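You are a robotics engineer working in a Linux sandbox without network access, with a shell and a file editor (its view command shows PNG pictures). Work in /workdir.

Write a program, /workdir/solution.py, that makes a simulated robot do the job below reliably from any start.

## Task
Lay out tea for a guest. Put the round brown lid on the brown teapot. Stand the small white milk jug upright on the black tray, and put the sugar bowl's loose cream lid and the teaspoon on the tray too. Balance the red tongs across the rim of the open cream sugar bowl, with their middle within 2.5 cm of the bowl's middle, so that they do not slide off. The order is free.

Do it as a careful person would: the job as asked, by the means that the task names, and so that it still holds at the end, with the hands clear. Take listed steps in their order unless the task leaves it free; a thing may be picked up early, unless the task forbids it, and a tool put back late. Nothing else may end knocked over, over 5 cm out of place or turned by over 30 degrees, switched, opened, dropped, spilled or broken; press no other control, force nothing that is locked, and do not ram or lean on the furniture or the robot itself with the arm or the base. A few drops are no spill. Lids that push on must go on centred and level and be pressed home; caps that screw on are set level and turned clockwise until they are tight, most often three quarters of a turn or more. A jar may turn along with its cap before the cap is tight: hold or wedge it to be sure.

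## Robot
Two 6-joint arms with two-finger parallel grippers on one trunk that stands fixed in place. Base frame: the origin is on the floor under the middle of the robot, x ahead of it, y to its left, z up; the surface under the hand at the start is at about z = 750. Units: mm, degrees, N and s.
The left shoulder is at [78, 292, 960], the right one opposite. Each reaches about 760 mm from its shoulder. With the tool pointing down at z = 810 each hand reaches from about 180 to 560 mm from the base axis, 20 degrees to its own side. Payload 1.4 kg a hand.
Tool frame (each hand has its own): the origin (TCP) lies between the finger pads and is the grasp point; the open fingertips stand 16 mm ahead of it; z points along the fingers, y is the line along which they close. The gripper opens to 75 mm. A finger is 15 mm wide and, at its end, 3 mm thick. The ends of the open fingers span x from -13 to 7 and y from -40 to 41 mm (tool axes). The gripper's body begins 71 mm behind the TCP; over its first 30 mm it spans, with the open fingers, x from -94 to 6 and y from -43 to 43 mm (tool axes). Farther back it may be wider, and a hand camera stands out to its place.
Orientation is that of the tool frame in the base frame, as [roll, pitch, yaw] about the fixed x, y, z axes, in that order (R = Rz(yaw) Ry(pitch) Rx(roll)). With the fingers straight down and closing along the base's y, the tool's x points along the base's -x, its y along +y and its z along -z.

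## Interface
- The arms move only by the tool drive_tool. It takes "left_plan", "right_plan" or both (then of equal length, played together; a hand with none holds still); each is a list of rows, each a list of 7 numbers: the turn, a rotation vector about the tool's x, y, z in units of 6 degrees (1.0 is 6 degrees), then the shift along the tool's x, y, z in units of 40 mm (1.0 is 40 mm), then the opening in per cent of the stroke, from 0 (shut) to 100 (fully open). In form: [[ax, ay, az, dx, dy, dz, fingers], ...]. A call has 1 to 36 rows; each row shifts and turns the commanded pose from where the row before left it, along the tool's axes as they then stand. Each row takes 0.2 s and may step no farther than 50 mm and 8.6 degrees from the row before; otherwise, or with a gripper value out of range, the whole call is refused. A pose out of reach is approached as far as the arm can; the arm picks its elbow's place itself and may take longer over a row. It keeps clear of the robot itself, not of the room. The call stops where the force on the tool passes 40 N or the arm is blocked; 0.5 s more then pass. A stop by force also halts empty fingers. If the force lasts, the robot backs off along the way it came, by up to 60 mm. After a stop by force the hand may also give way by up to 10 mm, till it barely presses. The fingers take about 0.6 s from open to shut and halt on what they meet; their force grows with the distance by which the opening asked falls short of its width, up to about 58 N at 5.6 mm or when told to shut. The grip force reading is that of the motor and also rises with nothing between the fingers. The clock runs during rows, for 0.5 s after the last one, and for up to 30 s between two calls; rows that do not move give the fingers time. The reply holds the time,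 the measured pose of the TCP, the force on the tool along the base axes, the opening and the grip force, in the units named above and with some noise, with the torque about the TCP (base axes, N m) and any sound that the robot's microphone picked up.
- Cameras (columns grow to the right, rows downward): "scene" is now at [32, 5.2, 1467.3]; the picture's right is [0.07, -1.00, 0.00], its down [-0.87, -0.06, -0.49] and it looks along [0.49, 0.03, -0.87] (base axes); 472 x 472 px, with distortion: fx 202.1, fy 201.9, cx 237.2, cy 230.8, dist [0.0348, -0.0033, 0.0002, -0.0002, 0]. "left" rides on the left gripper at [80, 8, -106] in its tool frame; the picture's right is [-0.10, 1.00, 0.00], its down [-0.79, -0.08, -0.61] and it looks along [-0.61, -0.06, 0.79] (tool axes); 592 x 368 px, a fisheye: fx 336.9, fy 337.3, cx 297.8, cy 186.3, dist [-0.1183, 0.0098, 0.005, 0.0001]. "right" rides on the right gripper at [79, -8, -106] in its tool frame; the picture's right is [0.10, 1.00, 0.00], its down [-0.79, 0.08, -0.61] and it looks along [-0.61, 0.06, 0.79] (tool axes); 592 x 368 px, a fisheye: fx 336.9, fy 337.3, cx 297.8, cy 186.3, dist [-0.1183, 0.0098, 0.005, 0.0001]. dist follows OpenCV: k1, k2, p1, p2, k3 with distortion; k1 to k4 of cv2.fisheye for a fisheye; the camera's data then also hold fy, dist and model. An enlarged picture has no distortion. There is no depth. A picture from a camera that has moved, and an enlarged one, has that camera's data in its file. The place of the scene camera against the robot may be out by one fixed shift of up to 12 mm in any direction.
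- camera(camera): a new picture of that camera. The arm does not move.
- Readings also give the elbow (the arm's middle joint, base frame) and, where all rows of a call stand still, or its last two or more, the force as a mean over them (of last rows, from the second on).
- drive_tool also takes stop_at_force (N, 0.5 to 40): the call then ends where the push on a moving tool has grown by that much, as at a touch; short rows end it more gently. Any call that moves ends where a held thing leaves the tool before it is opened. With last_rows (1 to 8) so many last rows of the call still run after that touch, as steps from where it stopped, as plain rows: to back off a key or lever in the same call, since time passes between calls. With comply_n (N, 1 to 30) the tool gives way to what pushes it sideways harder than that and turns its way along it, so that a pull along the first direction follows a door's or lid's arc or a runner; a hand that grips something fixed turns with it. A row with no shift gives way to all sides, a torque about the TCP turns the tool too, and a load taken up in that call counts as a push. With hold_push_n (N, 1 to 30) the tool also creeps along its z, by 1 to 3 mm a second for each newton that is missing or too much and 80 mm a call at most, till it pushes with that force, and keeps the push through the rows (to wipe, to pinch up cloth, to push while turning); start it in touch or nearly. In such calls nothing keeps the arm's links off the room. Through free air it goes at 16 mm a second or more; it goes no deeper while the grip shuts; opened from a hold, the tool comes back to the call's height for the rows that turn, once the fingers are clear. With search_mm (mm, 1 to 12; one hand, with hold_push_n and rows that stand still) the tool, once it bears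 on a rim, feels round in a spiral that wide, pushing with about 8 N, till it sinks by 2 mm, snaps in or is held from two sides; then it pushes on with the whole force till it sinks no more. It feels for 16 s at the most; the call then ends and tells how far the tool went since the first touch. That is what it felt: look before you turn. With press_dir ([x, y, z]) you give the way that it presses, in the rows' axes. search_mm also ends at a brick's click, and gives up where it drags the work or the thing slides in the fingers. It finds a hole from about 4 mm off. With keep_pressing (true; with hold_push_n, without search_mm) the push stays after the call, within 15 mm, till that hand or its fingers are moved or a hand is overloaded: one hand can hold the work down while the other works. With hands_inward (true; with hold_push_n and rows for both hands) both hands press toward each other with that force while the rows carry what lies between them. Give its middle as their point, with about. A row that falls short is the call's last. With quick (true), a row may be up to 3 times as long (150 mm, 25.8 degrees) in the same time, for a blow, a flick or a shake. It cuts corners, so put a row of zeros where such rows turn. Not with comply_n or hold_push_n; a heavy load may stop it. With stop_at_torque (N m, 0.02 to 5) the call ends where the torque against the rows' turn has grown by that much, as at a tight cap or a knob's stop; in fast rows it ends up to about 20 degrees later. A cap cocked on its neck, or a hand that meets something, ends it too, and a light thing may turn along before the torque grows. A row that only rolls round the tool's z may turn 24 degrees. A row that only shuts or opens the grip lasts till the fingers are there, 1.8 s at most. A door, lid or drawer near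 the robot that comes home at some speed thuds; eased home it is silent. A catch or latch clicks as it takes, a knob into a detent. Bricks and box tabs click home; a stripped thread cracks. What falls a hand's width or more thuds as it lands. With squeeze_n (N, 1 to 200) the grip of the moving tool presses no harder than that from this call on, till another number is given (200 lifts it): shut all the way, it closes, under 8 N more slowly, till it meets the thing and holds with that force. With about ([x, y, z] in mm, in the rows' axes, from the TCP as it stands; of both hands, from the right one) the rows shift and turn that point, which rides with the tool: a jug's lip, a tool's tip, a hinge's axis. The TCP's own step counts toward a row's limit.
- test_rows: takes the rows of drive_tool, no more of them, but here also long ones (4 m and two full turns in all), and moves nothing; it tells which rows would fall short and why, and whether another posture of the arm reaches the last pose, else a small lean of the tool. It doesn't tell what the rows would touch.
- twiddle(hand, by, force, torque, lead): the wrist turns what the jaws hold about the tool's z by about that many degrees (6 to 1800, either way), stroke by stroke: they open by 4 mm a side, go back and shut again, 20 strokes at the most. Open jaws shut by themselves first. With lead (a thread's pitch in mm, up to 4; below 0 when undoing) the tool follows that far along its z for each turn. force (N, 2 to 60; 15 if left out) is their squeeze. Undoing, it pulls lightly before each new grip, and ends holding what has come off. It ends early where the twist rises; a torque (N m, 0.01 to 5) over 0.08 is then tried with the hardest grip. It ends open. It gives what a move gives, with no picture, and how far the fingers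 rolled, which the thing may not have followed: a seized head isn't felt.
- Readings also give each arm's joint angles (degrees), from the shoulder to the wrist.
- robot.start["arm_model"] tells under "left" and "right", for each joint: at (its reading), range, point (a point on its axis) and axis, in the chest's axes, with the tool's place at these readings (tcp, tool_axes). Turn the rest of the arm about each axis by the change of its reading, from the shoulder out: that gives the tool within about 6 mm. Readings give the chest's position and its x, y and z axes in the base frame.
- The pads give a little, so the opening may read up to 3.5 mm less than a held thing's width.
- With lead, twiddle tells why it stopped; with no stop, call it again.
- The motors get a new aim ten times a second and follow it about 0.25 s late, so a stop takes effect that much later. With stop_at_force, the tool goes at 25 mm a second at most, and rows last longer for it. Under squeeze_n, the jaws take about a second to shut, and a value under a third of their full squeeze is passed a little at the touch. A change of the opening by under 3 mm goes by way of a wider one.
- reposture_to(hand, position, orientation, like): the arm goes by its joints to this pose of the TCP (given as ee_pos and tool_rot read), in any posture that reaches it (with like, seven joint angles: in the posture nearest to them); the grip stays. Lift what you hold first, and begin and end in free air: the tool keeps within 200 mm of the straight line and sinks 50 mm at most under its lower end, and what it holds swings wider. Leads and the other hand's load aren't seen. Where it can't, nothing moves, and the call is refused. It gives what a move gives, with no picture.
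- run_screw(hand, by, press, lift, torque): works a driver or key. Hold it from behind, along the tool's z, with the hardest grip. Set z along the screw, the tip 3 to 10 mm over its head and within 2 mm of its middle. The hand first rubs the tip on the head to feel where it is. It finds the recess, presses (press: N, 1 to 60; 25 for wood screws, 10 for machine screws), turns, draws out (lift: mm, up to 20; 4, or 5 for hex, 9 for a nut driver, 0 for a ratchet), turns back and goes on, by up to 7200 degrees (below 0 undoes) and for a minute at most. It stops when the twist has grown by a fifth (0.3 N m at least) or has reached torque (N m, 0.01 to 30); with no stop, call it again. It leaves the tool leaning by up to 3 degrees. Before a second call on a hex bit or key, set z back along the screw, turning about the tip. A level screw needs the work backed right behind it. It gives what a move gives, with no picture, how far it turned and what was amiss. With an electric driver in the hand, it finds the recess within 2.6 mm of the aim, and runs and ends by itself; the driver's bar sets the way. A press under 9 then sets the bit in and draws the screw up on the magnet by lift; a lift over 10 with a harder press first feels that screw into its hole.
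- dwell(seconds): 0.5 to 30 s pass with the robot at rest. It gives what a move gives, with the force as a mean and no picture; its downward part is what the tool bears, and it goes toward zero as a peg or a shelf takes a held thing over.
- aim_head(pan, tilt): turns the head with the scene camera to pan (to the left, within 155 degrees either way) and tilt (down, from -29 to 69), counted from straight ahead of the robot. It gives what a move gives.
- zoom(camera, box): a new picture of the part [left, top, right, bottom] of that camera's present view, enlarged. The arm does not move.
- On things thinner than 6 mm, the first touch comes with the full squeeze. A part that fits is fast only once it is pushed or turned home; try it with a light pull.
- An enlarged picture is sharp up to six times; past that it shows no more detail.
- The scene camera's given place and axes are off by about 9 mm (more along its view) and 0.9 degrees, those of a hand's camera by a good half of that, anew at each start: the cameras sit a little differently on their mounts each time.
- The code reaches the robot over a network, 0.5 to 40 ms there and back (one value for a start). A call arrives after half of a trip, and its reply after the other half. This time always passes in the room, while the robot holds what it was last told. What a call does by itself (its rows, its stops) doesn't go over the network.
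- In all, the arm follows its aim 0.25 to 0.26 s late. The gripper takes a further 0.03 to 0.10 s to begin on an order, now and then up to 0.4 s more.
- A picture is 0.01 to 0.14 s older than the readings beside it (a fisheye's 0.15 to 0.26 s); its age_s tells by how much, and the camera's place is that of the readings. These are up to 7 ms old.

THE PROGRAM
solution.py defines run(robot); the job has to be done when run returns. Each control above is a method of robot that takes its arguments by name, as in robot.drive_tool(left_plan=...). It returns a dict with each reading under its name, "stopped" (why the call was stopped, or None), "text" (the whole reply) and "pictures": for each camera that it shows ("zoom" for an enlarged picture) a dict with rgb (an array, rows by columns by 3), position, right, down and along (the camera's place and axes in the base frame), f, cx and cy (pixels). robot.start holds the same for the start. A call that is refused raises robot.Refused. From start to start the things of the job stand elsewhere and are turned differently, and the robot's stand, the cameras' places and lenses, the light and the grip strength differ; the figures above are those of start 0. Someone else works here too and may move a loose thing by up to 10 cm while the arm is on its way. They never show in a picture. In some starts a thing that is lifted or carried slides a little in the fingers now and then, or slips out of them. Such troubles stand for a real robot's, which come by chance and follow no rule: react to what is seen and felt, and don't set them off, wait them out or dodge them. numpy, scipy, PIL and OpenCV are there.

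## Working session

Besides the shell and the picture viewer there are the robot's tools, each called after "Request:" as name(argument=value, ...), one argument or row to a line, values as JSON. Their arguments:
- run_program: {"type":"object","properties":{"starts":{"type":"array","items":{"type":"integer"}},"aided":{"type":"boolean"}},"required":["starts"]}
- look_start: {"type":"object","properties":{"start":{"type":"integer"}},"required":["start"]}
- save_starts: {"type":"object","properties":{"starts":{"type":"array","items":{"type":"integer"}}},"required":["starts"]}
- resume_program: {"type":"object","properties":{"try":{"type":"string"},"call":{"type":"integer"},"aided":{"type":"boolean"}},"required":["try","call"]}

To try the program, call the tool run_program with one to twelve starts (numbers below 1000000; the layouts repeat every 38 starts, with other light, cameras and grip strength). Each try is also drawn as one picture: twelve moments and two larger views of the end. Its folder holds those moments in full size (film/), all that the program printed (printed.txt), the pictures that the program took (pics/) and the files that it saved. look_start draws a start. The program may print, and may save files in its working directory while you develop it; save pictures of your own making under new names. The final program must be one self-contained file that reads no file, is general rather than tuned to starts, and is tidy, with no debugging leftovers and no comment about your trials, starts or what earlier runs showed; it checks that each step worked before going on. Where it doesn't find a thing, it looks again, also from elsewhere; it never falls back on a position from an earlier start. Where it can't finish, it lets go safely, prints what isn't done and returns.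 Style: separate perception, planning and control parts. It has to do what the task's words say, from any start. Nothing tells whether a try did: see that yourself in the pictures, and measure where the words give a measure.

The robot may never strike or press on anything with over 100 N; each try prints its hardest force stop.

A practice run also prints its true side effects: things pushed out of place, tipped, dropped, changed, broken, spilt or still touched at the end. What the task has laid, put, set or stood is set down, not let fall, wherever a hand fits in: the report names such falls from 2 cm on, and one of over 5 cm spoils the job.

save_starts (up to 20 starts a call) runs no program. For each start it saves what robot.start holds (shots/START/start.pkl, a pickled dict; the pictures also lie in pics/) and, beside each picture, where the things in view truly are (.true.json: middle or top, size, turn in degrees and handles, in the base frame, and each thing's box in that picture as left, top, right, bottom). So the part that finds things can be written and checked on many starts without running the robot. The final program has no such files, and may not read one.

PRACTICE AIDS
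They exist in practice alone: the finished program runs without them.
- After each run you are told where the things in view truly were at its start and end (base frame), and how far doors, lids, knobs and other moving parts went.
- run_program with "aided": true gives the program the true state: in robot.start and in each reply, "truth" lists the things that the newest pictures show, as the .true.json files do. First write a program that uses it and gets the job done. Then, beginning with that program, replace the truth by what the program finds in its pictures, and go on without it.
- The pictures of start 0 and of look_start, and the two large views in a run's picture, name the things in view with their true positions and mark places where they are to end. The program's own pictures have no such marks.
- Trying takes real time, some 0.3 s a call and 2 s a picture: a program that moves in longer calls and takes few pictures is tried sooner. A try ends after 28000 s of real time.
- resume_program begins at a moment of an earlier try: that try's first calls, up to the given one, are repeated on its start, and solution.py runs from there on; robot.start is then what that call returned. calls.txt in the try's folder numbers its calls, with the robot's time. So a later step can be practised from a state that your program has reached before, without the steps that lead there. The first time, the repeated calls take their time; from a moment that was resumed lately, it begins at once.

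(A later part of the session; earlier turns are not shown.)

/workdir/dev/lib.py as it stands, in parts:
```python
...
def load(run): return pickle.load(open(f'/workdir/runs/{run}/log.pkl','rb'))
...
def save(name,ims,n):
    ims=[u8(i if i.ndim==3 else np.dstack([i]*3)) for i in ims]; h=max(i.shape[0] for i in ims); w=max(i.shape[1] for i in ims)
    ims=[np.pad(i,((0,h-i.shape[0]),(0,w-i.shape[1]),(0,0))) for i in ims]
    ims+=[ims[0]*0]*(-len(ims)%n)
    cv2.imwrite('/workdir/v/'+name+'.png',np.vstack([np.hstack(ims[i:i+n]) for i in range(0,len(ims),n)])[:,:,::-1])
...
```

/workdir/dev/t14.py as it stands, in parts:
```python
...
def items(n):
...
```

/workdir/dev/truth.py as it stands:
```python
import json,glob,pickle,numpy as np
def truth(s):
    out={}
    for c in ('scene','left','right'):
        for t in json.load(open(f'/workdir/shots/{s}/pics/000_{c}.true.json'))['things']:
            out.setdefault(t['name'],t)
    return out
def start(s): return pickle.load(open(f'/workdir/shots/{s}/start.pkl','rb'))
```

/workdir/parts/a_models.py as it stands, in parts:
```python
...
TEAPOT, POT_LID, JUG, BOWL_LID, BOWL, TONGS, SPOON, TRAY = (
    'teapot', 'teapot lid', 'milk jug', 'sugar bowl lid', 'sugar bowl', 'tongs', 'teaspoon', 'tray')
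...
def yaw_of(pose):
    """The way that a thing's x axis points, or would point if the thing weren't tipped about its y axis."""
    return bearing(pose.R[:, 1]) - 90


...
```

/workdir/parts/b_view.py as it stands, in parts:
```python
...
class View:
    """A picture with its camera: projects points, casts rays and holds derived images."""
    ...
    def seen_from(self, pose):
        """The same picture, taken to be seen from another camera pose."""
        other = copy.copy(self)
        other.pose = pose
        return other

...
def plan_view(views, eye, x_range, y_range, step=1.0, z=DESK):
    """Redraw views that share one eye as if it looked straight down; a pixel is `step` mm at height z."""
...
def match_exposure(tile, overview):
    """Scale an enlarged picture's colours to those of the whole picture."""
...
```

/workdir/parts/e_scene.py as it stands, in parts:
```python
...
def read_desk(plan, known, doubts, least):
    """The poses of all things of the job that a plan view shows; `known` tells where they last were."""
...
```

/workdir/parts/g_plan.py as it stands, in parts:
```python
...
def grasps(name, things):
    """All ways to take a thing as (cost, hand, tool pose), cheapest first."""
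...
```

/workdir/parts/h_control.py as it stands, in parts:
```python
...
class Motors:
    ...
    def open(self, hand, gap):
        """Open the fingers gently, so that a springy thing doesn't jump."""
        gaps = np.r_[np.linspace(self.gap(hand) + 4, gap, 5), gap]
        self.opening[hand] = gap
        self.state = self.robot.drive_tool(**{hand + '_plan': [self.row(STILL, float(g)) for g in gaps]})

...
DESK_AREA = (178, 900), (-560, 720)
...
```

Request:
run_program(
  starts=[1038,1039,1040,1041,1042,1043,1044,1045,1046,1047,1048,1049],
)

```text
start 1038: the program ran to its end; ended at 367 s after 371 calls; force stops 0; side effects: none; picture: runs/057_start1038/film.png
truly, at the start (base frame, mm): teapot lid middle [512.0, 322.0, 770.0], turned -48.0 degrees; teapot middle [704.0, 439.0, 797.0], turned -6.0 degrees; milk jug middle [545.0, -44.0, 800.0], turned -2.0 degrees; tea tray top [410.0, -270.0, 755.0], turned -90.0 degrees; sugar bowl lid middle [643.0, 61.0, 768.0], turned -82.0 degrees; teaspoon middle [336.0, -37.0, 757.0], turned 144.0 degrees; tongs middle [372.0, 368.0, 765.0], turned -90.0 degrees; sugar bowl middle [327.0, 174.0, 782.0], turned 158.0 degrees; leather tray middle [410.0, -270.0, 761.0], turned -90.0 degrees; top desk drawer middle [459.0, 80.0, 613.0], slid to 0.0 (shut 0.0, open 360.0); mobile phone middle [613.0, 579.0, 755.0], turned -84.0 degrees
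truly, at the end (base frame, mm): teapot lid middle [709.0, 440.0, 854.0], turned -38.0 degrees; teapot middle [704.0, 439.0, 797.0], turned -6.0 degrees; milk jug middle [444.0, -358.0, 805.0], turned -40.0 degrees; tea tray top [410.0, -270.0, 755.0], turned -90.0 degrees; sugar bowl lid middle [376.0, -192.0, 773.0], turned -117.0 degrees; teaspoon middle [430.0, -268.0, 762.0], turned -154.0 degrees; tongs middle [327.0, 177.0, 824.0], turned -24.0 degrees; sugar bowl middle [327.0, 174.0, 782.0], turned 158.0 degrees; leather tray middle [410.0, -270.0, 761.0], turned -90.0 degrees; tea bag middle [547.0, -510.0, 760.0]
truly, parts that move: top desk drawer slides from 0 (shut) to 360 (open) mm: 0 at the start, 0 to 0 on the way, 0 at the end; kettle lid turns from 0 (shut) to 80 (open) degrees: 0 at the start, 0 to 0 on the way, 0 at the end; kettle switch turns from 0 (shut) to 14 (open) degrees: 0 at the start, 0 to 0 on the way, 0 at the end; desk light switch rocker turns from -7 (shut) to 7 (open) degrees: 7 at the start, 7 to 7 on the way, 7 at the end; kettle lid button slides from 0 (shut) to 3 (open) mm: -0 at the start, -0 to -0 on the way, -0 at the end; middle desk drawer slides from 0 (shut) to 360 (open) mm: 0 at the start, 0 to 0 on the way, 0 at the end; earbud case lid turns from 0 (shut) to 100 (open) degrees: -0 at the start, -0 to -0 on the way, -0 at the end
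Tea is laid out.

start 1039: the program ran to its end; ended at 388 s after 391 calls; force stops 0; side effects: none; picture: runs/057_start1039/film.png
truly, at the start (base frame, mm): teapot lid middle [522.0, 265.0, 770.0], turned -161.0 degrees; teapot middle [643.0, 306.0, 797.0], turned 90.0 degrees; milk jug middle [608.0, -60.0, 800.0], turned -47.0 degrees; tea tray top [410.0, -320.0, 755.0], turned -90.0 degrees; sugar bowl lid middle [645.0, 116.0, 768.0], turned -139.0 degrees; teaspoon middle [410.0, -54.0, 757.0], turned -100.0 degrees; tongs middle [444.0, 329.0, 765.0], turned -90.0 degrees; sugar bowl middle [391.0, 135.0, 782.0], turned -16.0 degrees; leather tray middle [410.0, -320.0, 761.0], turned -90.0 degrees; top desk drawer middle [459.0, 30.0, 613.0], slid to 0.0 (shut 0.0, open 360.0); mobile phone middle [613.0, 529.0, 755.0], turned -84.0 degrees
truly, at the end (base frame, mm): teapot lid middle [644.0, 309.0, 854.0], turned -156.0 degrees; teapot middle [643.0, 306.0, 797.0], turned 90.0 degrees; milk jug middle [445.0, -410.0, 805.0], turned -39.0 degrees; tea tray top [410.0, -320.0, 755.0], turned -90.0 degrees; sugar bowl lid middle [394.0, -221.0, 773.0], turned 168.0 degrees; teaspoon middle [406.0, -299.0, 762.0], turned 179.0 degrees; tongs middle [383.0, 133.0, 824.0], turned 152.0 degrees; sugar bowl middle [391.0, 135.0, 782.0], turned -16.0 degrees; leather tray middle [410.0, -320.0, 761.0], turned -90.0 degrees; tea bag middle [547.0, -560.0, 760.0]
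truly, parts that move: top desk drawer slides from 0 (shut) to 360 (open) mm: 0 at the start, 0 to 0 on the way, 0 at the end; kettle lid turns from 0 (shut) to 80 (open) degrees: 0 at the start, 0 to 0 on the way, 0 at the end; kettle lid button slides from 0 (shut) to 3 (open) mm: -0 at the start, -0 to -0 on the way, -0 at the end; kettle switch turns from 0 (shut) to 14 (open) degrees: 0 at the start, 0 to 0 on the way, 0 at the end; desk light switch rocker turns from -7 (shut) to 7 (open) degrees: 7 at the start, 7 to 7 on the way, 7 at the end; earbud case lid turns from 0 (shut) to 100 (open) degrees: -0 at the start, -0 to -0 on the way, -0 at the end; middle desk drawer slides from 0 (shut) to 360 (open) mm: 0 at the start, 0 to 0 on the way, 0 at the end
Moving the sugar bowl lid: the hand camera does not find the sugar bowl lid.
Tea is laid out.

start 1040: the program ran to its end; ended at 417 s after 419 calls; force stops 0; side effects: teaspoon was dropped, not set down; teaspoon was let fall 6 cm into its place; picture: runs/057_start1040/film.png
truly, at the start (base frame, mm): teapot lid middle [617.0, 255.0, 770.0], turned -20.0 degrees; teapot middle [633.0, 432.0, 797.0], turned 86.0 degrees; milk jug middle [572.0, -1.0, 800.0], turned -7.0 degrees; tea tray top [410.0, -220.0, 755.0], turned -90.0 degrees; sugar bowl lid middle [520.0, 143.0, 768.0], turned -76.0 degrees; teaspoon middle [369.0, -4.0, 757.0], turned -18.0 degrees; tongs middle [389.0, 379.0, 765.0], turned -90.0 degrees; sugar bowl middle [357.0, 185.0, 782.0], turned -68.0 degrees; leather tray middle [410.0, -220.0, 761.0], turned -90.0 degrees; top desk drawer middle [459.0, 130.0, 613.0], slid to 0.0 (shut 0.0, open 360.0)
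truly, at the end (base frame, mm): teapot lid middle [633.0, 437.0, 854.0], turned -1.0 degrees; teapot middle [633.0, 432.0, 797.0], turned 86.0 degrees; milk jug middle [428.0, -304.0, 805.0], turned -9.0 degrees; tea tray top [410.0, -220.0, 755.0], turned -90.0 degrees; sugar bowl lid middle [376.0, -140.0, 773.0], turned -99.0 degrees; teaspoon middle [390.0, -94.0, 762.0], turned -5.0 degrees; tongs middle [353.0, 181.0, 824.0], turned 159.0 degrees; sugar bowl middle [357.0, 185.0, 782.0], turned -69.0 degrees; leather tray middle [410.0, -220.0, 761.0], turned -90.0 degrees; tea bag middle [547.0, -460.0, 760.0]
truly, parts that move: top desk drawer slides from 0 (shut) to 360 (open) mm: 0 at the start, 0 to 0 on the way, 0 at the end; kettle lid turns from 0 (shut) to 80 (open) degrees: 0 at the start, 0 to 0 on the way, 0 at the end; kettle switch turns from 0 (shut) to 14 (open) degrees: 0 at the start, 0 to 0 on the way, 0 at the end; kettle lid button slides from 0 (shut) to 3 (open) mm: -0 at the start, -0 to -0 on the way, -0 at the end; desk light switch rocker turns from -7 (shut) to 7 (open) degrees: 7 at the start, 7 to 7 on the way, 7 at the end; earbud case lid turns from 0 (shut) to 100 (open) degrees: -0 at the start, -0 to -0 on the way, -0 at the end; middle desk drawer slides from 0 (shut) to 360 (open) mm: 0 at the start, 0 to 0 on the way, 0 at the end
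Moving the sugar bowl lid: the fingers have lost their hold.
Moving the teaspoon: the fingers have lost their hold.
Moving the tongs: the hand camera does not find the tongs.
Not done: the teaspoon is not on the tray.

start 1041: the program ran to its end; ended at 429 s after 431 calls; force stops 0; side effects: none; picture: runs/057_start1041/film.png
truly, at the start (base frame, mm): teapot lid middle [665.0, 198.0, 770.0], turned -1.0 degrees; teapot middle [582.0, 364.0, 797.0], turned 24.0 degrees; milk jug middle [676.0, 44.0, 800.0], turned -58.0 degrees; tea tray top [404.0, -222.0, 755.0], turned -92.0 degrees; sugar bowl lid middle [548.0, 103.0, 768.0], turned -5.0 degrees; teaspoon middle [372.0, -6.0, 757.0], turned 9.0 degrees; tongs middle [411.0, 440.0, 765.0], turned -90.0 degrees; sugar bowl middle [355.0, 156.0, 782.0], turned -51.0 degrees; leather tray middle [404.0, -222.0, 761.0], turned -92.0 degrees
truly, at the end (base frame, mm): teapot lid middle [586.0, 366.0, 854.0], turned 17.0 degrees; teapot middle [582.0, 364.0, 797.0], turned 24.0 degrees; milk jug middle [442.0, -306.0, 805.0], turned -36.0 degrees; tea tray top [404.0, -222.0, 755.0], turned -92.0 degrees; sugar bowl lid middle [376.0, -141.0, 773.0], turned -28.0 degrees; teaspoon middle [425.0, -220.0, 762.0], turned 34.0 degrees; tongs middle [346.0, 154.0, 824.0], turned 155.0 degrees; sugar bowl middle [355.0, 156.0, 782.0], turned -51.0 degrees; leather tray middle [404.0, -222.0, 761.0], turned -92.0 degrees; tea bag middle [597.0, -510.0, 760.0]
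truly, parts that move: top desk drawer slides from 0 (shut) to 360 (open) mm: 0 at the start, 0 to 0 on the way, 0 at the end; kettle lid turns from 0 (shut) to 80 (open) degrees: 0 at the start, 0 to 0 on the way, 0 at the end; kettle switch turns from 0 (shut) to 14 (open) degrees: 0 at the start, 0 to 0 on the way, 0 at the end; desk light switch rocker turns from -7 (shut) to 7 (open) degrees: 7 at the start, 7 to 7 on the way, 7 at the end; kettle lid button slides from 0 (shut) to 3 (open) mm: -0 at the start, -0 to -0 on the way, -0 at the end; earbud case lid turns from 0 (shut) to 100 (open) degrees: -0 at the start, -0 to -0 on the way, -0 at the end; middle desk drawer slides from 0 (shut) to 360 (open) mm: 0 at the start, 0 to 0 on the way, 0 at the end
Tea is laid out.

start 1042: the program ran to its end; ended at 502 s after 512 calls; force stops 0; side effects: none; picture: runs/057_start1042/film.png
truly, at the start (base frame, mm): teapot lid middle [629.0, 251.0, 770.0], turned 94.0 degrees; teapot middle [677.0, 400.0, 797.0], turned 0.0 degrees; milk jug middle [663.0, -42.0, 800.0], turned 176.0 degrees; tea tray top [430.0, -178.0, 755.0], turned -75.0 degrees; sugar bowl lid middle [636.0, 74.0, 768.0], turned -26.0 degrees; teaspoon middle [405.0, 71.0, 757.0], turned -14.0 degrees; tongs middle [508.0, 385.0, 765.0], turned -90.0 degrees; sugar bowl middle [448.0, 232.0, 782.0], turned -109.0 degrees; leather tray middle [430.0, -178.0, 761.0], turned -75.0 degrees
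truly, at the end (base frame, mm): teapot lid middle [678.0, 401.0, 854.0], turned 68.0 degrees; teapot middle [677.0, 400.0, 797.0], turned 0.0 degrees; milk jug middle [439.0, -247.0, 805.0], turned 179.0 degrees; tea tray top [430.0, -178.0, 755.0], turned -75.0 degrees; sugar bowl lid middle [414.0, -100.0, 773.0], turned -56.0 degrees; teaspoon middle [450.0, -190.0, 762.0], turned 12.0 degrees; tongs middle [453.0, 236.0, 824.0], turned -10.0 degrees; sugar bowl middle [448.0, 232.0, 782.0], turned -109.0 degrees; leather tray middle [430.0, -178.0, 761.0], turned -75.0 degrees; tea bag middle [597.0, -460.0, 760.0]
truly, parts that move: top desk drawer slides from 0 (shut) to 360 (open) mm: 0 at the start, 0 to 0 on the way, 0 at the end; kettle lid turns from 0 (shut) to 80 (open) degrees: 0 at the start, 0 to 0 on the way, 0 at the end; kettle switch turns from 0 (shut) to 14 (open) degrees: 0 at the start, 0 to 0 on the way, 0 at the end; kettle lid button slides from 0 (shut) to 3 (open) mm: -0 at the start, -0 to -0 on the way, -0 at the end; earbud case lid turns from 0 (shut) to 100 (open) degrees: -0 at the start, -0 to -0 on the way, -0 at the end; middle desk drawer slides from 0 (shut) to 360 (open) mm: 0 at the start, 0 to 0 on the way, 0 at the end
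Moving the teaspoon: the fingers have lost their hold.
Moving the milk jug: the fingers have lost their hold.
Tea is laid out.

start 1043: the program ran to its end; ended at 423 s after 381 calls; force stops 0; side effects: none; picture: runs/057_start1043/film.png
truly, at the start (base frame, mm): teapot lid middle [575.0, 227.0, 770.0], turned -176.0 degrees; teapot middle [677.0, 350.0, 797.0], turned 0.0 degrees; milk jug middle [608.0, -60.0, 800.0], turned 0.0 degrees; tea tray top [402.0, -271.0, 755.0], turned 85.0 degrees; sugar bowl lid middle [591.0, 34.0, 768.0], turned 85.0 degrees; teaspoon middle [461.0, 38.0, 757.0], turned 6.0 degrees; tongs middle [389.0, 338.0, 765.0], turned -90.0 degrees; sugar bowl middle [454.0, 131.0, 782.0], turned 162.0 degrees; leather tray middle [402.0, -271.0, 761.0], turned 85.0 degrees
truly, at the end (base frame, mm): teapot lid middle [682.0, 351.0, 854.0], turned -173.0 degrees; teapot middle [677.0, 350.0, 797.0], turned 0.0 degrees; milk jug middle [417.0, -357.0, 805.0], turned -14.0 degrees; tea tray top [402.0, -271.0, 755.0], turned 85.0 degrees; sugar bowl lid middle [373.0, -193.0, 773.0], turned 24.0 degrees; teaspoon middle [402.0, -293.0, 762.0], turned 0.0 degrees; tongs middle [448.0, 126.0, 824.0], turned 156.0 degrees; sugar bowl middle [454.0, 131.0, 782.0], turned 163.0 degrees; leather tray middle [402.0, -271.0, 761.0], turned 85.0 degrees; tea bag middle [597.0, -510.0, 760.0]
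truly, parts that move: top desk drawer slides from 0 (shut) to 360 (open) mm: 0 at the start, 0 to 0 on the way, 0 at the end; kettle lid turns from 0 (shut) to 80 (open) degrees: 0 at the start, 0 to 0 on the way, 0 at the end; kettle switch turns from 0 (shut) to 14 (open) degrees: 0 at the start, 0 to 0 on the way, 0 at the end; kettle lid button slides from 0 (shut) to 3 (open) mm: -0 at the start, -0 to -0 on the way, -0 at the end; earbud case lid turns from 0 (shut) to 100 (open) degrees: -0 at the start, -0 to -0 on the way, -0 at the end; middle desk drawer slides from 0 (shut) to 360 (open) mm: 0 at the start, 0 to 0 on the way, 0 at the end
Tea is laid out.

start 1044: the program ran to its end; ended at 495 s after 499 calls; force stops 0; side effects: none; picture: runs/057_start1044/film.png
truly, at the start (base frame, mm): teapot lid middle [519.0, 299.0, 770.0], turned -106.0 degrees; teapot middle [640.0, 386.0, 797.0], turned 90.0 degrees; milk jug middle [574.0, -77.0, 800.0], turned -90.0 degrees; tea tray top [340.0, -266.0, 755.0], turned -88.0 degrees; sugar bowl lid middle [648.0, 77.0, 768.0], turned 159.0 degrees; teaspoon middle [348.0, 33.0, 757.0], turned -108.0 degrees; tongs middle [453.0, 439.0, 765.0], turned -90.0 degrees; sugar bowl middle [354.0, 252.0, 782.0], turned 169.0 degrees; leather tray middle [340.0, -266.0, 761.0], turned -88.0 degrees
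truly, at the end (base frame, mm): teapot lid middle [640.0, 390.0, 854.0], turned -74.0 degrees; teapot middle [640.0, 386.0, 797.0], turned 90.0 degrees; milk jug middle [333.0, -353.0, 805.0], turned -161.0 degrees; tea tray top [340.0, -266.0, 755.0], turned -88.0 degrees; sugar bowl lid middle [318.0, -192.0, 773.0], turned 117.0 degrees; teaspoon middle [345.0, -287.0, 762.0], turned -178.0 degrees; tongs middle [349.0, 245.0, 824.0], turned 171.0 degrees; sugar bowl middle [354.0, 252.0, 782.0], turned 169.0 degrees; leather tray middle [340.0, -266.0, 761.0], turned -88.0 degrees; tea bag middle [547.0, -510.0, 760.0]
truly, parts that move: kettle lid turns from 0 (shut) to 80 (open) degrees: 0 at the start, 0 to 0 on the way, 0 at the end; top desk drawer slides from 0 (shut) to 360 (open) mm: 0 at the start, 0 to 0 on the way, 0 at the end; kettle switch turns from 0 (shut) to 14 (open) degrees: 0 at the start, 0 to 0 on the way, 0 at the end; kettle lid button slides from 0 (shut) to 3 (open) mm: -0 at the start, -0 to -0 on the way, -0 at the end; desk light switch rocker turns from -7 (shut) to 7 (open) degrees: 7 at the start, 7 to 7 on the way, 7 at the end; earbud case lid turns from 0 (shut) to 100 (open) degrees: -0 at the start, -0 to -0 on the way, -0 at the end; middle desk drawer slides from 0 (shut) to 360 (open) mm: 0 at the start, 0 to 0 on the way, 0 at the end
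Moving the teaspoon: the fingers have lost their hold.
Moving the milk jug: the tray is not where it was.
Tea is laid out.

start 1045: the program ran to its end; ended at 373 s after 374 calls; force stops 0; side effects: none; picture: runs/057_start1045/film.png
truly, at the start (base frame, mm): teapot lid middle [532.0, 199.0, 770.0], turned -72.0 degrees; teapot middle [562.0, 456.0, 797.0], turned -94.0 degrees; milk jug middle [508.0, -10.0, 800.0], turned 0.0 degrees; tea tray top [360.0, -220.0, 755.0], turned -90.0 degrees; sugar bowl lid middle [555.0, 95.0, 768.0], turned 177.0 degrees; teaspoon middle [227.0, 86.0, 757.0], turned 111.0 degrees; tongs middle [403.0, 393.0, 765.0], turned -90.0 degrees; sugar bowl middle [310.0, 332.0, 782.0], turned -161.0 degrees; leather tray middle [360.0, -220.0, 761.0], turned -90.0 degrees; top desk drawer middle [409.0, 130.0, 613.0], slid to 0.0 (shut 0.0, open 360.0)
truly, at the end (base frame, mm): teapot lid middle [561.0, 454.0, 854.0], turned -44.0 degrees; teapot middle [562.0, 456.0, 797.0], turned -94.0 degrees; milk jug middle [379.0, -298.0, 805.0], turned -13.0 degrees; tea tray top [360.0, -220.0, 755.0], turned -90.0 degrees; sugar bowl lid middle [323.0, -135.0, 773.0], turned 141.0 degrees; teaspoon middle [363.0, -215.0, 762.0], turned 37.0 degrees; tongs middle [308.0, 326.0, 824.0], turned -173.0 degrees; sugar bowl middle [310.0, 332.0, 782.0], turned -161.0 degrees; tea bag middle [497.0, -460.0, 760.0]; leather tray middle [360.0, -220.0, 761.0], turned -90.0 degrees; tea bag middle [560.0, -458.0, 760.0]; bamboo dish middle [560.0, -458.0, 757.0], turned -89.0 degrees; mobile phone middle [563.0, 629.0, 755.0], turned -84.0 degrees
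truly, parts that move: top desk drawer slides from 0 (shut) to 360 (open) mm: 0 at the start, 0 to 0 on the way, 0 at the end; kettle lid turns from 0 (shut) to 80 (open) degrees: 0 at the start, 0 to 0 on the way, 0 at the end; kettle switch turns from 0 (shut) to 14 (open) degrees: 0 at the start, 0 to 0 on the way, 0 at the end; desk light switch rocker turns from -7 (shut) to 7 (open) degrees: 7 at the start, 7 to 7 on the way, 7 at the end; kettle lid button slides from 0 (shut) to 3 (open) mm: -0 at the start, -0 to -0 on the way, -0 at the end; earbud case lid turns from 0 (shut) to 100 (open) degrees: -0 at the start, -0 to -0 on the way, -0 at the end; middle desk drawer slides from 0 (shut) to 360 (open) mm: 0 at the start, 0 to 0 on the way, 0 at the end
Tea is laid out.

start 1046: the program ran to its end; ended at 380 s after 388 calls; force stops 0; side effects: none; picture: runs/057_start1046/film.png
truly, at the start (base frame, mm): teapot lid middle [572.0, 275.0, 770.0], turned 55.0 degrees; teapot middle [627.0, 400.0, 797.0], turned 0.0 degrees; milk jug middle [600.0, -13.0, 800.0], turned -5.0 degrees; tea tray top [410.0, -220.0, 755.0], turned -90.0 degrees; sugar bowl lid middle [550.0, 96.0, 768.0], turned 165.0 degrees; teaspoon middle [302.0, 26.0, 757.0], turned 20.0 degrees; tongs middle [402.0, 530.0, 765.0], turned -90.0 degrees; sugar bowl middle [379.0, 210.0, 782.0], turned -52.0 degrees; leather tray middle [410.0, -220.0, 761.0], turned -90.0 degrees; top desk drawer middle [459.0, 130.0, 613.0], slid to 0.0 (shut 0.0, open 360.0)
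truly, at the end (base frame, mm): teapot lid middle [630.0, 401.0, 854.0], turned 77.0 degrees; teapot middle [627.0, 400.0, 797.0], turned 0.0 degrees; milk jug middle [428.0, -306.0, 805.0], turned -14.0 degrees; tea tray top [410.0, -220.0, 755.0], turned -90.0 degrees; sugar bowl lid middle [373.0, -141.0, 773.0], turned 124.0 degrees; teaspoon middle [404.0, -222.0, 762.0], turned 11.0 degrees; tongs middle [369.0, 207.0, 824.0], turned 165.0 degrees; sugar bowl middle [379.0, 210.0, 782.0], turned -52.0 degrees; leather tray middle [410.0, -220.0, 761.0], turned -90.0 degrees; tea bag middle [547.0, -460.0, 760.0]
truly, parts that move: top desk drawer slides from 0 (shut) to 360 (open) mm: 0 at the start, 0 to 0 on the way, 0 at the end; kettle lid turns from 0 (shut) to 80 (open) degrees: 0 at the start, 0 to 0 on the way, 0 at the end; kettle switch turns from 0 (shut) to 14 (open) degrees: 0 at the start, 0 to 0 on the way, 0 at the end; desk light switch rocker turns from -7 (shut) to 7 (open) degrees: 7 at the start, 7 to 7 on the way, 7 at the end; kettle lid button slides from 0 (shut) to 3 (open) mm: -0 at the start, -0 to -0 on the way, -0 at the end; earbud case lid turns from 0 (shut) to 100 (open) degrees: -0 at the start, -0 to -0 on the way, -0 at the end; middle desk drawer slides from 0 (shut) to 360 (open) mm: 0 at the start, 0 to 0 on the way, 0 at the end
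Moving the tongs: the hand camera does not find the tongs.
Tea is laid out.

start 1047: the program ran to its end; ended at 363 s after 367 calls; force stops 0; side effects: none; picture: runs/057_start1047/film.png
truly, at the start (base frame, mm): teapot lid middle [522.0, 122.0, 770.0], turned -20.0 degrees; teapot middle [641.0, 298.0, 797.0], turned 91.0 degrees; milk jug middle [558.0, -110.0, 800.0], turned 0.0 degrees; tea tray top [410.0, -320.0, 755.0], turned -90.0 degrees; sugar bowl lid middle [634.0, 5.0, 768.0], turned -54.0 degrees; teaspoon middle [392.0, -20.0, 757.0], turned 168.0 degrees; tongs middle [414.0, 349.0, 765.0], turned -90.0 degrees; sugar bowl middle [381.0, 79.0, 782.0], turned -161.0 degrees; leather tray middle [410.0, -320.0, 761.0], turned -90.0 degrees; top desk drawer middle [459.0, 30.0, 613.0], slid to 0.0 (shut 0.0, open 360.0)
truly, at the end (base frame, mm): teapot lid middle [639.0, 302.0, 854.0], turned 2.0 degrees; teapot middle [641.0, 298.0, 797.0], turned 91.0 degrees; milk jug middle [423.0, -406.0, 805.0], turned -29.0 degrees; tea tray top [410.0, -320.0, 755.0], turned -90.0 degrees; sugar bowl lid middle [374.0, -239.0, 773.0], turned -87.0 degrees; teaspoon middle [408.0, -318.0, 762.0], turned 176.0 degrees; tongs middle [374.0, 77.0, 824.0], turned 145.0 degrees; sugar bowl middle [381.0, 79.0, 782.0], turned -161.0 degrees; leather tray middle [410.0, -320.0, 761.0], turned -90.0 degrees; tea bag middle [547.0, -560.0, 760.0]
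truly, parts that move: top desk drawer slides from 0 (shut) to 360 (open) mm: 0 at the start, 0 to 0 on the way, 0 at the end; kettle lid turns from 0 (shut) to 80 (open) degrees: 0 at the start, 0 to 0 on the way, 0 at the end; kettle switch turns from 0 (shut) to 14 (open) degrees: 0 at the start, 0 to 0 on the way, 0 at the end; desk light switch rocker turns from -7 (shut) to 7 (open) degrees: 7 at the start, 7 to 7 on the way, 7 at the end; kettle lid button slides from 0 (shut) to 3 (open) mm: -0 at the start, -0 to -0 on the way, -0 at the end; earbud case lid turns from 0 (shut) to 100 (open) degrees: -0 at the start, -0 to -0 on the way, -0 at the end; middle desk drawer slides from 0 (shut) to 360 (open) mm: 0 at the start, 0 to 0 on the way, 0 at the end
Tea is laid out.

start 1048: the program ran to its end; ended at 420 s after 424 calls; force stops 0; side effects: none; picture: runs/057_start1048/film.png
truly, at the start (base frame, mm): teapot lid middle [497.0, 118.0, 770.0], turned -131.0 degrees; teapot middle [634.0, 381.0, 797.0], turned 4.0 degrees; milk jug middle [551.0, -110.0, 800.0], turned -17.0 degrees; tea tray top [343.0, -316.0, 755.0], turned 95.0 degrees; sugar bowl lid middle [597.0, 2.0, 768.0], turned -88.0 degrees; teaspoon middle [408.0, 3.0, 757.0], turned 176.0 degrees; tongs middle [425.0, 359.0, 765.0], turned -90.0 degrees; sugar bowl middle [340.0, 109.0, 782.0], turned -131.0 degrees; leather tray middle [343.0, -316.0, 761.0], turned 95.0 degrees; top desk drawer middle [409.0, 30.0, 613.0], slid to 0.0 (shut 0.0, open 360.0); stoneware cup middle [719.0, 225.0, 785.0], turned 44.0 degrees; stoneware cup middle [719.0, 137.0, 785.0], turned 111.0 degrees; cleaning cloth middle [645.0, -311.0, 755.0], its own corners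 [[497.0, -262.0, 751.0], [633.0, -445.0, 751.0], [776.0, -370.0, 754.0], [644.0, -192.0, 773.0]], 66% lying open; mobile phone middle [563.0, 529.0, 755.0], turned -84.0 degrees
truly, at the end (base frame, mm): teapot lid middle [636.0, 382.0, 854.0], turned -92.0 degrees; teapot middle [634.0, 381.0, 797.0], turned 4.0 degrees; milk jug middle [352.0, -402.0, 805.0], turned -32.0 degrees; tea tray top [343.0, -316.0, 755.0], turned 95.0 degrees; sugar bowl lid middle [308.0, -240.0, 773.0], turned -143.0 degrees; teaspoon middle [350.0, -336.0, 762.0], turned 171.0 degrees; tongs middle [332.0, 107.0, 824.0], turned 144.0 degrees; sugar bowl middle [340.0, 109.0, 782.0], turned -131.0 degrees; leather tray middle [343.0, -316.0, 761.0], turned 95.0 degrees; tea bag middle [497.0, -560.0, 760.0]; tea bag middle [560.0, -558.0, 760.0]; mobile phone middle [563.0, 529.0, 755.0], turned -84.0 degrees; bamboo dish middle [560.0, -558.0, 757.0], turned -89.0 degrees
truly, parts that move: top desk drawer slides from 0 (shut) to 360 (open) mm: 0 at the start, 0 to 0 on the way, 0 at the end; kettle lid turns from 0 (shut) to 80 (open) degrees: 0 at the start, 0 to 0 on the way, 0 at the end; kettle switch turns from 0 (shut) to 14 (open) degrees: 0 at the start, 0 to 0 on the way, 0 at the end; desk light switch rocker turns from -7 (shut) to 7 (open) degrees: 7 at the start, 7 to 7 on the way, 7 at the end; kettle lid button slides from 0 (shut) to 3 (open) mm: -0 at the start, -0 to -0 on the way, -0 at the end; earbud case lid turns from 0 (shut) to 100 (open) degrees: -0 at the start, -0 to -0 on the way, -0 at the end; middle desk drawer slides from 0 (shut) to 360 (open) mm: 0 at the start, 0 to 0 on the way, 0 at the end
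Moving the sugar bowl lid: the hand camera does not find the sugar bowl lid.
Moving the milk jug: the fingers have lost their hold.
Tea is laid out.

start 1049: the program ran to its end; ended at 457 s after 457 calls; force stops 0; side effects: none; picture: runs/057_start1049/film.png
truly, at the start (base frame, mm): teapot lid middle [622.0, 204.0, 770.0], turned -22.0 degrees; teapot middle [618.0, 395.0, 797.0], turned -99.0 degrees; milk jug middle [558.0, -60.0, 800.0], turned 0.0 degrees; tea tray top [410.0, -270.0, 755.0], turned -90.0 degrees; sugar bowl lid middle [555.0, 46.0, 768.0], turned -10.0 degrees; teaspoon middle [296.0, 54.0, 757.0], turned 114.0 degrees; tongs middle [450.0, 293.0, 765.0], turned -90.0 degrees; sugar bowl middle [295.0, 300.0, 782.0], turned 36.0 degrees; leather tray middle [410.0, -270.0, 761.0], turned -90.0 degrees; top desk drawer middle [459.0, 80.0, 613.0], slid to 0.0 (shut 0.0, open 360.0)
truly, at the end (base frame, mm): teapot lid middle [620.0, 393.0, 854.0], turned -7.0 degrees; teapot middle [618.0, 395.0, 797.0], turned -99.0 degrees; milk jug middle [428.0, -352.0, 805.0], turned -14.0 degrees; tea tray top [410.0, -270.0, 755.0], turned -90.0 degrees; sugar bowl lid middle [372.0, -187.0, 773.0], turned -41.0 degrees; teaspoon middle [410.0, -270.0, 762.0], turned 4.0 degrees; tongs middle [293.0, 295.0, 824.0], turned -179.0 degrees; sugar bowl middle [295.0, 300.0, 782.0], turned 36.0 degrees; leather tray middle [410.0, -270.0, 761.0], turned -90.0 degrees; tea bag middle [547.0, -510.0, 760.0]
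truly, parts that move: top desk drawer slides from 0 (shut) to 360 (open) mm: 0 at the start, 0 to 0 on the way, 0 at the end; kettle lid turns from 0 (shut) to 80 (open) degrees: 0 at the start, 0 to 0 on the way, 0 at the end; kettle switch turns from 0 (shut) to 14 (open) degrees: 0 at the start, 0 to 0 on the way, 0 at the end; kettle lid button slides from 0 (shut) to 3 (open) mm: -0 at the start, -0 to -0 on the way, -0 at the end; desk light switch rocker turns from -7 (shut) to 7 (open) degrees: 7 at the start, 7 to 7 on the way, 7 at the end; earbud case lid turns from 0 (shut) to 100 (open) degrees: -0 at the start, -0 to -0 on the way, -0 at the end; middle desk drawer slides from 0 (shut) to 360 (open) mm: 0 at the start, 0 to 0 on the way, 0 at the end
Moving the teaspoon: the hand camera does not find the teaspoon.
Tea is laid out.
```

View /workdir/runs/057_start1040/film.png

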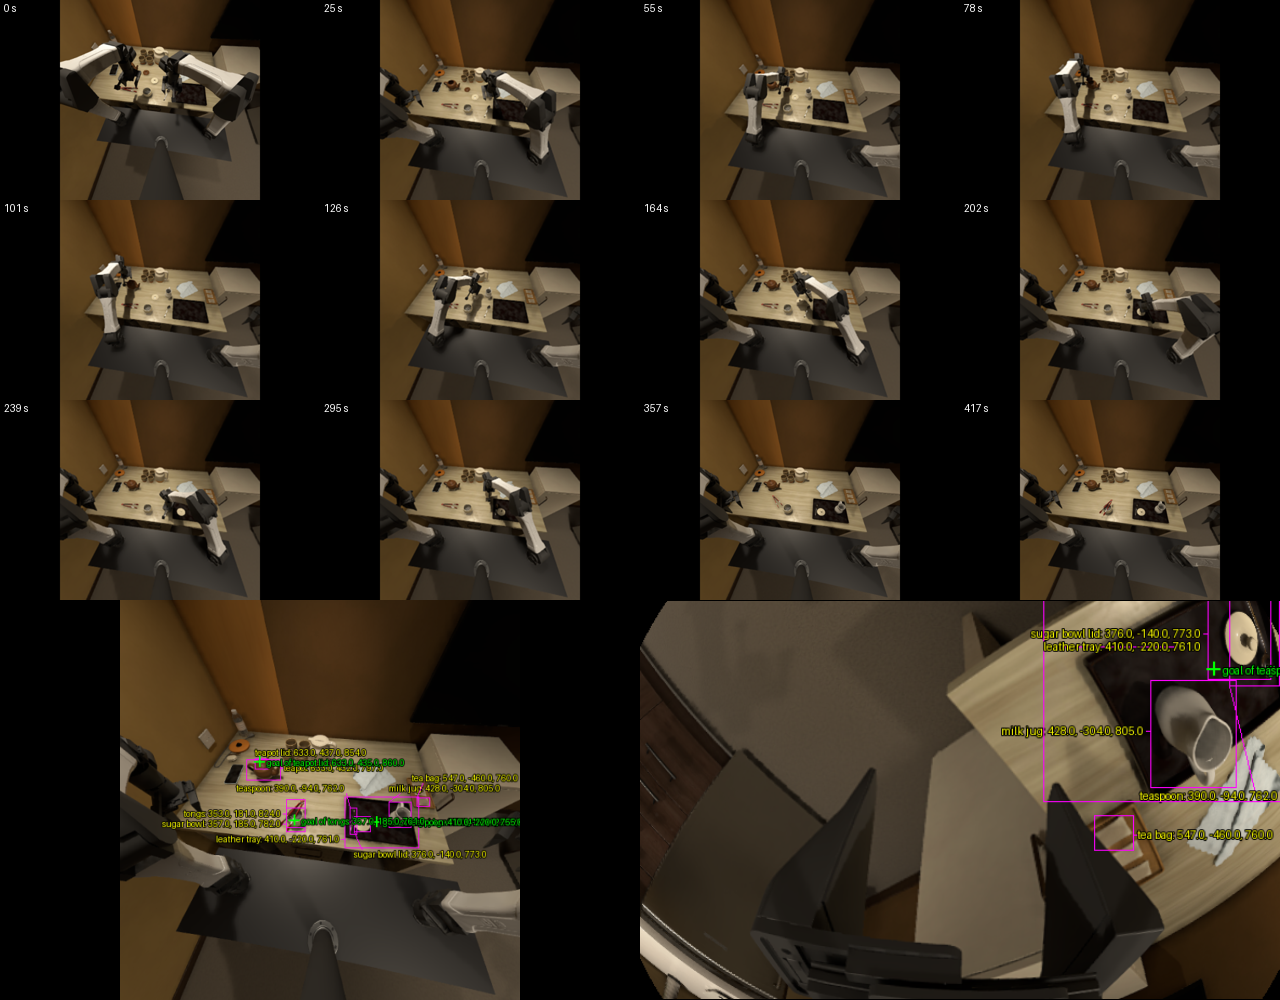

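```bash
cd /workdir; ls runs/057_start1040/pics | wc -l; ls runs/057_start1040/pics | tail -50 | tr '\n' ' '; awk '{printf "%s:%s:%s ", $1,$2,$4}' runs/057_start1040/calls.txt | tr ' ' '\n' | grep -v "drive_tool\|dwell" | tr '\n' ' ' | cut -c1-3500; cat dev/lib.py; cat dev/rec.py
```

```text
232
368_zoom.json 368_zoom.png 376_left.json 376_left.png 386_scene.json 386_scene.png 387_zoom.json 387_zoom.png 388_zoom.json 388_zoom.png 389_zoom.json 389_zoom.png 390_zoom.json 390_zoom.png 391_zoom.json 391_zoom.png 392_zoom.json 392_zoom.png 393_zoom.json 393_zoom.png 394_zoom.json 394_zoom.png 402_left.json 402_left.png 408_left.json 408_left.png 415_left.json 415_left.png 423_left.json 423_left.png 427_left.json 427_left.png 448_scene.json 448_scene.png 449_zoom.json 449_zoom.png 450_zoom.json 450_zoom.png 451_zoom.json 451_zoom.png 452_zoom.json 452_zoom.png 453_zoom.json 453_zoom.png 454_zoom.json 454_zoom.png 455_zoom.json 455_zoom.png 456_zoom.json 456_zoom.png 2:4.1:aim_head 3:4.1:camera 4:4.1:zoom 5:4.2:zoom 6:4.2:zoom 7:4.2:zoom 8:4.3:zoom 9:4.3:zoom 10:4.3:zoom 11:4.4:zoom 14:11.9:camera 17:14.7:camera 20:17.6:camera 24:25.9:camera 27:28.8:camera 30:31.6:camera 32:38.5:camera 33:38.5:zoom 34:38.6:zoom 35:38.6:zoom 36:38.6:zoom 37:38.7:zoom 38:38.7:zoom 39:38.7:zoom 40:38.8:zoom 47:54.3:camera 54:59.4:camera 69:71.7:camera 72:79.2:camera 80:85.5:camera 96:99.3:camera 102:106.8:camera 103:106.8:zoom 104:106.8:zoom 105:106.9:zoom 106:106.9:zoom 107:106.9:zoom 108:107.0:zoom 109:107.0:zoom 110:107.0:zoom 117:123.3:camera 122:126.6:camera 136:137.9:camera 146:152.0:camera 147:152.0:zoom 148:152.1:zoom 149:152.1:zoom 150:152.1:zoom 151:152.2:zoom 152:152.2:zoom 153:152.2:zoom 154:152.3:zoom 161:168.1:camera 167:172.3:camera 182:184.4:camera 185:191.6:camera 209:214.3:camera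 210:214.3:zoom 211:214.3:zoom 212:214.4:zoom 213:214.4:zoom 214:214.5:zoom 215:214.5:zoom 216:214.5:zoom 217:214.6:zoom 225:232.8:camera 230:236.1:camera 249:251.6:camera 259:265.6:camera 260:265.6:zoom 261:265.7:zoom 262:265.7:zoom 263:265.7:zoom 264:265.8:zoom 265:265.8:zoom 266:265.8:zoom 267:265.9:zoom 270:278.9:camera 277:284.0:camera 298:299.8:camera 301:307.8:camera 326:330.5:camera 327:330.6:zoom 328:330.6:zoom 329:330.6:zoom 330:330.7:zoom 331:330.7:zoom 332:330.8:zoom 333:330.8:zoom 334:330.8:zoom 342:346.9:camera 351:356.8:camera 352:356.8:zoom 353:356.8:zoom 354:356.9:zoom 355:356.9:zoom 356:356.9:zoom 357:357.0:zoom 358:357.0:zoom 359:357.1:zoom 367:373.5:camera 372:376.9:camera 379:383.7:camera 387:389.2:camera 390:396.4:camera 411:416.4:camera 412:416.4:zoom 413:416.5:zoom 414:416.5:zoom 415:416.5:zoom 416:416.6:zoom 417:416.6:zoom 418:416.6:zoom 419:416.7:zoom 
import os,sys,glob,pickle,time,json
sys.path.insert(0,'/workdir/dev')
for _f in sorted(glob.glob('/workdir/parts/[a-y]_*.py')): exec(compile(open(_f).read(),_f,'exec'))
from truth import truth as _truth
def truth(s): return _truth(s%38)
np.set_printoptions(precision=2,suppress=True,linewidth=170)
def load(run): return pickle.load(open(f'/workdir/runs/{run}/log.pkl','rb'))
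def pic(d): return View(next(iter(d['pictures'].values())))
def u8(im): return np.ascontiguousarray(np.clip(im,0,255).astype(np.uint8))
def draw(im,uv,s=1,col=(0,255,0),r=14):
    for u in np.atleast_2d(uv):
        if np.all(np.abs(u)<1e4): cv2.circle(im,tuple(int(k) for k in np.round(((u+.5)*s-.5)*16)),r,col,-1,cv2.LINE_AA,4)
def save(name,ims,n):
    ims=[u8(i if i.ndim==3 else np.dstack([i]*3)) for i in ims]; h=max(i.shape[0] for i in ims); w=max(i.shape[1] for i in ims)
    ims=[np.pad(i,((0,h-i.shape[0]),(0,w-i.shape[1]),(0,0))) for i in ims]
    ims+=[ims[0]*0]*(-len(ims)%n)
    cv2.imwrite('/workdir/v/'+name+'.png',np.vstack([np.hstack(ims[i:i+n]) for i in range(0,len(ims),n)])[:,:,::-1])
S9=[49,51,53,57,65,69,70,71,72,73,74]
def dbg(*a):
    if os.environ.get("D"): print(*[round(float(x),3) if isinstance(x,(float,np.floating)) else x for x in a],end=" ")
from replay import replay
def views(run,kind):
    L=load(run)
    for o in replay(run):
        if o['kind']!=kind: continue
        o=dict(o); o['things']={n:Pose(*p) for n,p in o['things'].items()}
        if kind=='hand':
            v=pic(L[o['i']][1]); hide_gripper(v,Pose(*o['mount']),o['gap']); o['view']=v.seen_from(Pose(*o['pose'])); o['tool']=Pose(*o['tool'])
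        else:
            ov=pic(L[o['i']][1]); T=[pic(d) for t,d in L[o['i']+1:o['i']+9]]
            for t in T: match_exposure(t,ov)
            cam=corrected(ov.pose,o['head']); o['view']=plan_view([v.seen_from(cam) for v in T+[ov]],cam.p,*DESK_AREA)
        yield o
def seats(f='seat'):
    for d in pickle.load(open('/tmp/'+f+'.pkl','rb')):
        p,R=d['pose']; v=View(dict(rgb=d['rgb'],position=p,right=R[:,0],down=R[:,1],along=R[:,2],f=d['focal'][0],fy=d['focal'][1],cx=d['centre'][0],cy=d['centre'][1],dist=d['dist'],model='fisheye')); v.valid=d['valid']
        yield dict(d,view=v,tool=Pose(*d['tool']),held=Pose(*d['held']),pot=Pose(*d['pot']))
def plans():
    for d in pickle.load(open('/tmp/plans.pkl','rb')):
        v=View(dict(rgb=d['rgb'],position=d['eye'],right=[0,-1,0],down=[-1,0,0],along=[0,0,-1],f=d['focal'][0],cx=d['centre'][0],cy=d['centre'][1])); v.valid=d['valid']
        yield dict(d,view=v,things={n:Pose(*p) for n,p in d['things'].items()})
def unpack(f):
    for d in pickle.load(open('/tmp/'+f+'.pkl','rb')):
        p,R=d['pose']; v=View(dict(rgb=d['rgb'],position=p,right=R[:,0],down=R[:,1],along=R[:,2],f=d['focal'][0],fy=d['focal'][1],cx=d['centre'][0],cy=d['centre'][1],dist=d['dist'],model='fisheye')); v.valid=d['valid']
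        yield dict(d,view=v,**{k:Pose(*d[k]) for k in ('tool','held','pot') if k in d})
def fallen_plans():
    for d in pickle.load(open('/tmp/fallen.pkl','rb')):
        v=View(dict(rgb=d['rgb'].astype(np.float32),position=d['eye'],right=[0,-1,0],down=[-1,0,0],along=[0,0,-1],f=d['focal'][0],cx=d['centre'][0],cy=d['centre'][1])); v.valid=d['valid']
        yield dict(d,view=v,things={n:Pose(*p) for n,p in d['things'].items()})


import pickle, time, traceback
class Rec:
    def __init__(s, robot):
        s._r = robot; s.start = robot.start; s.Refused = robot.Refused; s.log = [('start', s._clean(robot.start))]; s.f = open('dbg.txt', 'w'); s.t = 0; s.last = {}; s.potyaw = 0
    def _clean(s, r):
        d = {k: v for k, v in r.items() if k != 'pictures'}; d['pictures'] = {k: dict(v) for k, v in r.get('pictures', {}).items()}; return d
    def tr(s, d):
        T = {t['name']: t for t in d.get('truth') or [] if 'centre' in t and 'yaw' in t}
        for n, t in T.items():
            if n not in SHAPES: continue
            now = np.r_[t['centre'], t.get('tilt') or 0]
            if n in s.last and np.abs(now - s.last[n]).max() > (0.5 if n == 'teapot lid' else 1.5):
                extra = now[:3] - vec(*s.last['teapot'][:2], 0) - 2.8 * heading(s.potyaw) if n == 'teapot lid' and 'teapot' in s.last and now[2] > 830 else ''
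                print('%d        TRUE' % len(s.log), n, now, t['yaw'], extra, file=s.f, flush=True)
            if n not in s.last or np.abs(now - s.last[n]).max() > (0.5 if n == 'teapot lid' else 1.5): s.last[n] = now
            if n == 'teapot': s.potyaw = t['yaw']
    def __getattr__(s, name):
        def call(**kw):
            r = getattr(s._r, name)(**kw); d = s._clean(r); d['args'] = kw; s.tr(d); s.log.append((name, d)); s.t = r.get('time_s', s.t); return r
        return call
REC = None
def dbg(*a):
    np.set_printoptions(precision=2, suppress=True, linewidth=200)
    print('%d %.1f' % (len(REC.log) - 1, REC.t), *[round(float(x), 2) if isinstance(x, (float, np.floating)) else x for x in a], file=REC.f, flush=True)
_run = run
OUT = []; _J = []; _pp = lambda p: (p.p, p.R)
_init, _look, _desk = Job.__init__, Cameras.look, Cameras.desk
def _init2(j, r): _init(j, r); _J.append(j)
def _things(): return {n: _pp(p) for n, p in _J[-1].things.items()} if _J else {}
def _look2(c, arm):
    v = _look(c, arm); OUT.append(dict(i=len(REC.log) - 1, kind='hand', hand=arm.hand, pose=_pp(v.pose), tool=_pp(arm.where()), mount=_pp(arm.model.mount), gap=c.motors.gap(arm.hand), things=_things(), truth=REC.log[-1][1].get('truth'), load=arm.load, held=arm.held and _pp(arm.held))); return v
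def _desk2(c):
    i = len(REC.log); v = _desk(c); OUT.append(dict(i=i, kind='plan', head=c.head.copy(), things=_things(), truth=REC.log[i][1].get('truth'))); return v
Job.__init__, Cameras.look, Cameras.desk = _init2, _look2, _desk2
def run(robot):
    global REC
    REC = Rec(robot)
    try: _run(REC)
    except Exception:
        dbg(traceback.format_exc()); print('CRASH', traceback.format_exc()[-300:])
    finally:
        pickle.dump(REC.log, open('log.pkl', 'wb')); pickle.dump(OUT, open('views.pkl', 'wb'))
```

```bash
cd /workdir/dev; cat > t110.py <<'EOF'
from lib import *
def pv(i):
    def V(f):
        d=json.load(open(f[:-4]+'.json')); d['rgb']=cv2.imread(f)[:,:,::-1]; return View(d)
    D='/workdir/runs/057_start1040/pics/'
    ov=V(D+'%03d_scene.png'%i); T=[V(D+'%03d_zoom.png'%(i+k)) for k in range(1,9)]
    for t in T: match_exposure(t,ov)
    return plan_view([v.seen_from(ov.pose) for v in T+[ov]],ov.pose.p,*DESK_AREA)
print(sorted(os.path.basename(f) for f in glob.glob('/workdir/runs/057_start1040/pics/*scene.png')))
print(json.load(open('/workdir/runs/057_start1040/pics/448_scene.json')))
plan=pv(448)
th=read_desk(plan,{},[],0.72)
for n,p in th.items(): print(n,p.p,yaw_of(p))
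print(len(grasps(SPOON,th)) if SPOON in th else None)
for o in th:
    if o!=SPOON and SPOON in th: print('without',o,len(grasps(SPOON,{n:p for n,p in th.items() if n!=o})))
save('a',[cv2.resize(plan.rgb[340:680,700:1150],None,fx=2,fy=2)],1)
EOF
python3 t110.py
```

```text
['000_scene.png', '003_scene.png', '037_scene.png', '118_scene.png', '167_scene.png', '236_scene.png', '289_scene.png', '360_scene.png', '386_scene.png', '448_scene.png']
{'position': [38.1, 11.8, 1473.8], 'right': [0.1387, -0.9903, 0.0], 'down': [-0.8209, -0.115, -0.5594], 'along': [0.554, 0.0776, -0.8289], 'f': 182.2, 'cx': 237.2, 'cy': 230.8, 'fy': 182.0, 'dist': [0.0348, -0.0033, 0.0002, -0.0002, 0], 'model': 'radial', 'age_s': 0.035}
tray [ 410.89 -227.11  750.  ] -269.25
sugar bowl [353.23 182.89 750.  ] 0.0
milk jug [ 412.89 -307.13  755.  ] -15.0
sugar bowl lid [ 377.34 -144.9   755.  ] 0.0
tongs [356.46 184.68 809.  ] -200.625
teaspoon [389.33 -97.33 755.  ] -4.375000000000014
0
without tray 55
without sugar bowl 0
without milk jug 0
without sugar bowl lid 0
without tongs 0
```

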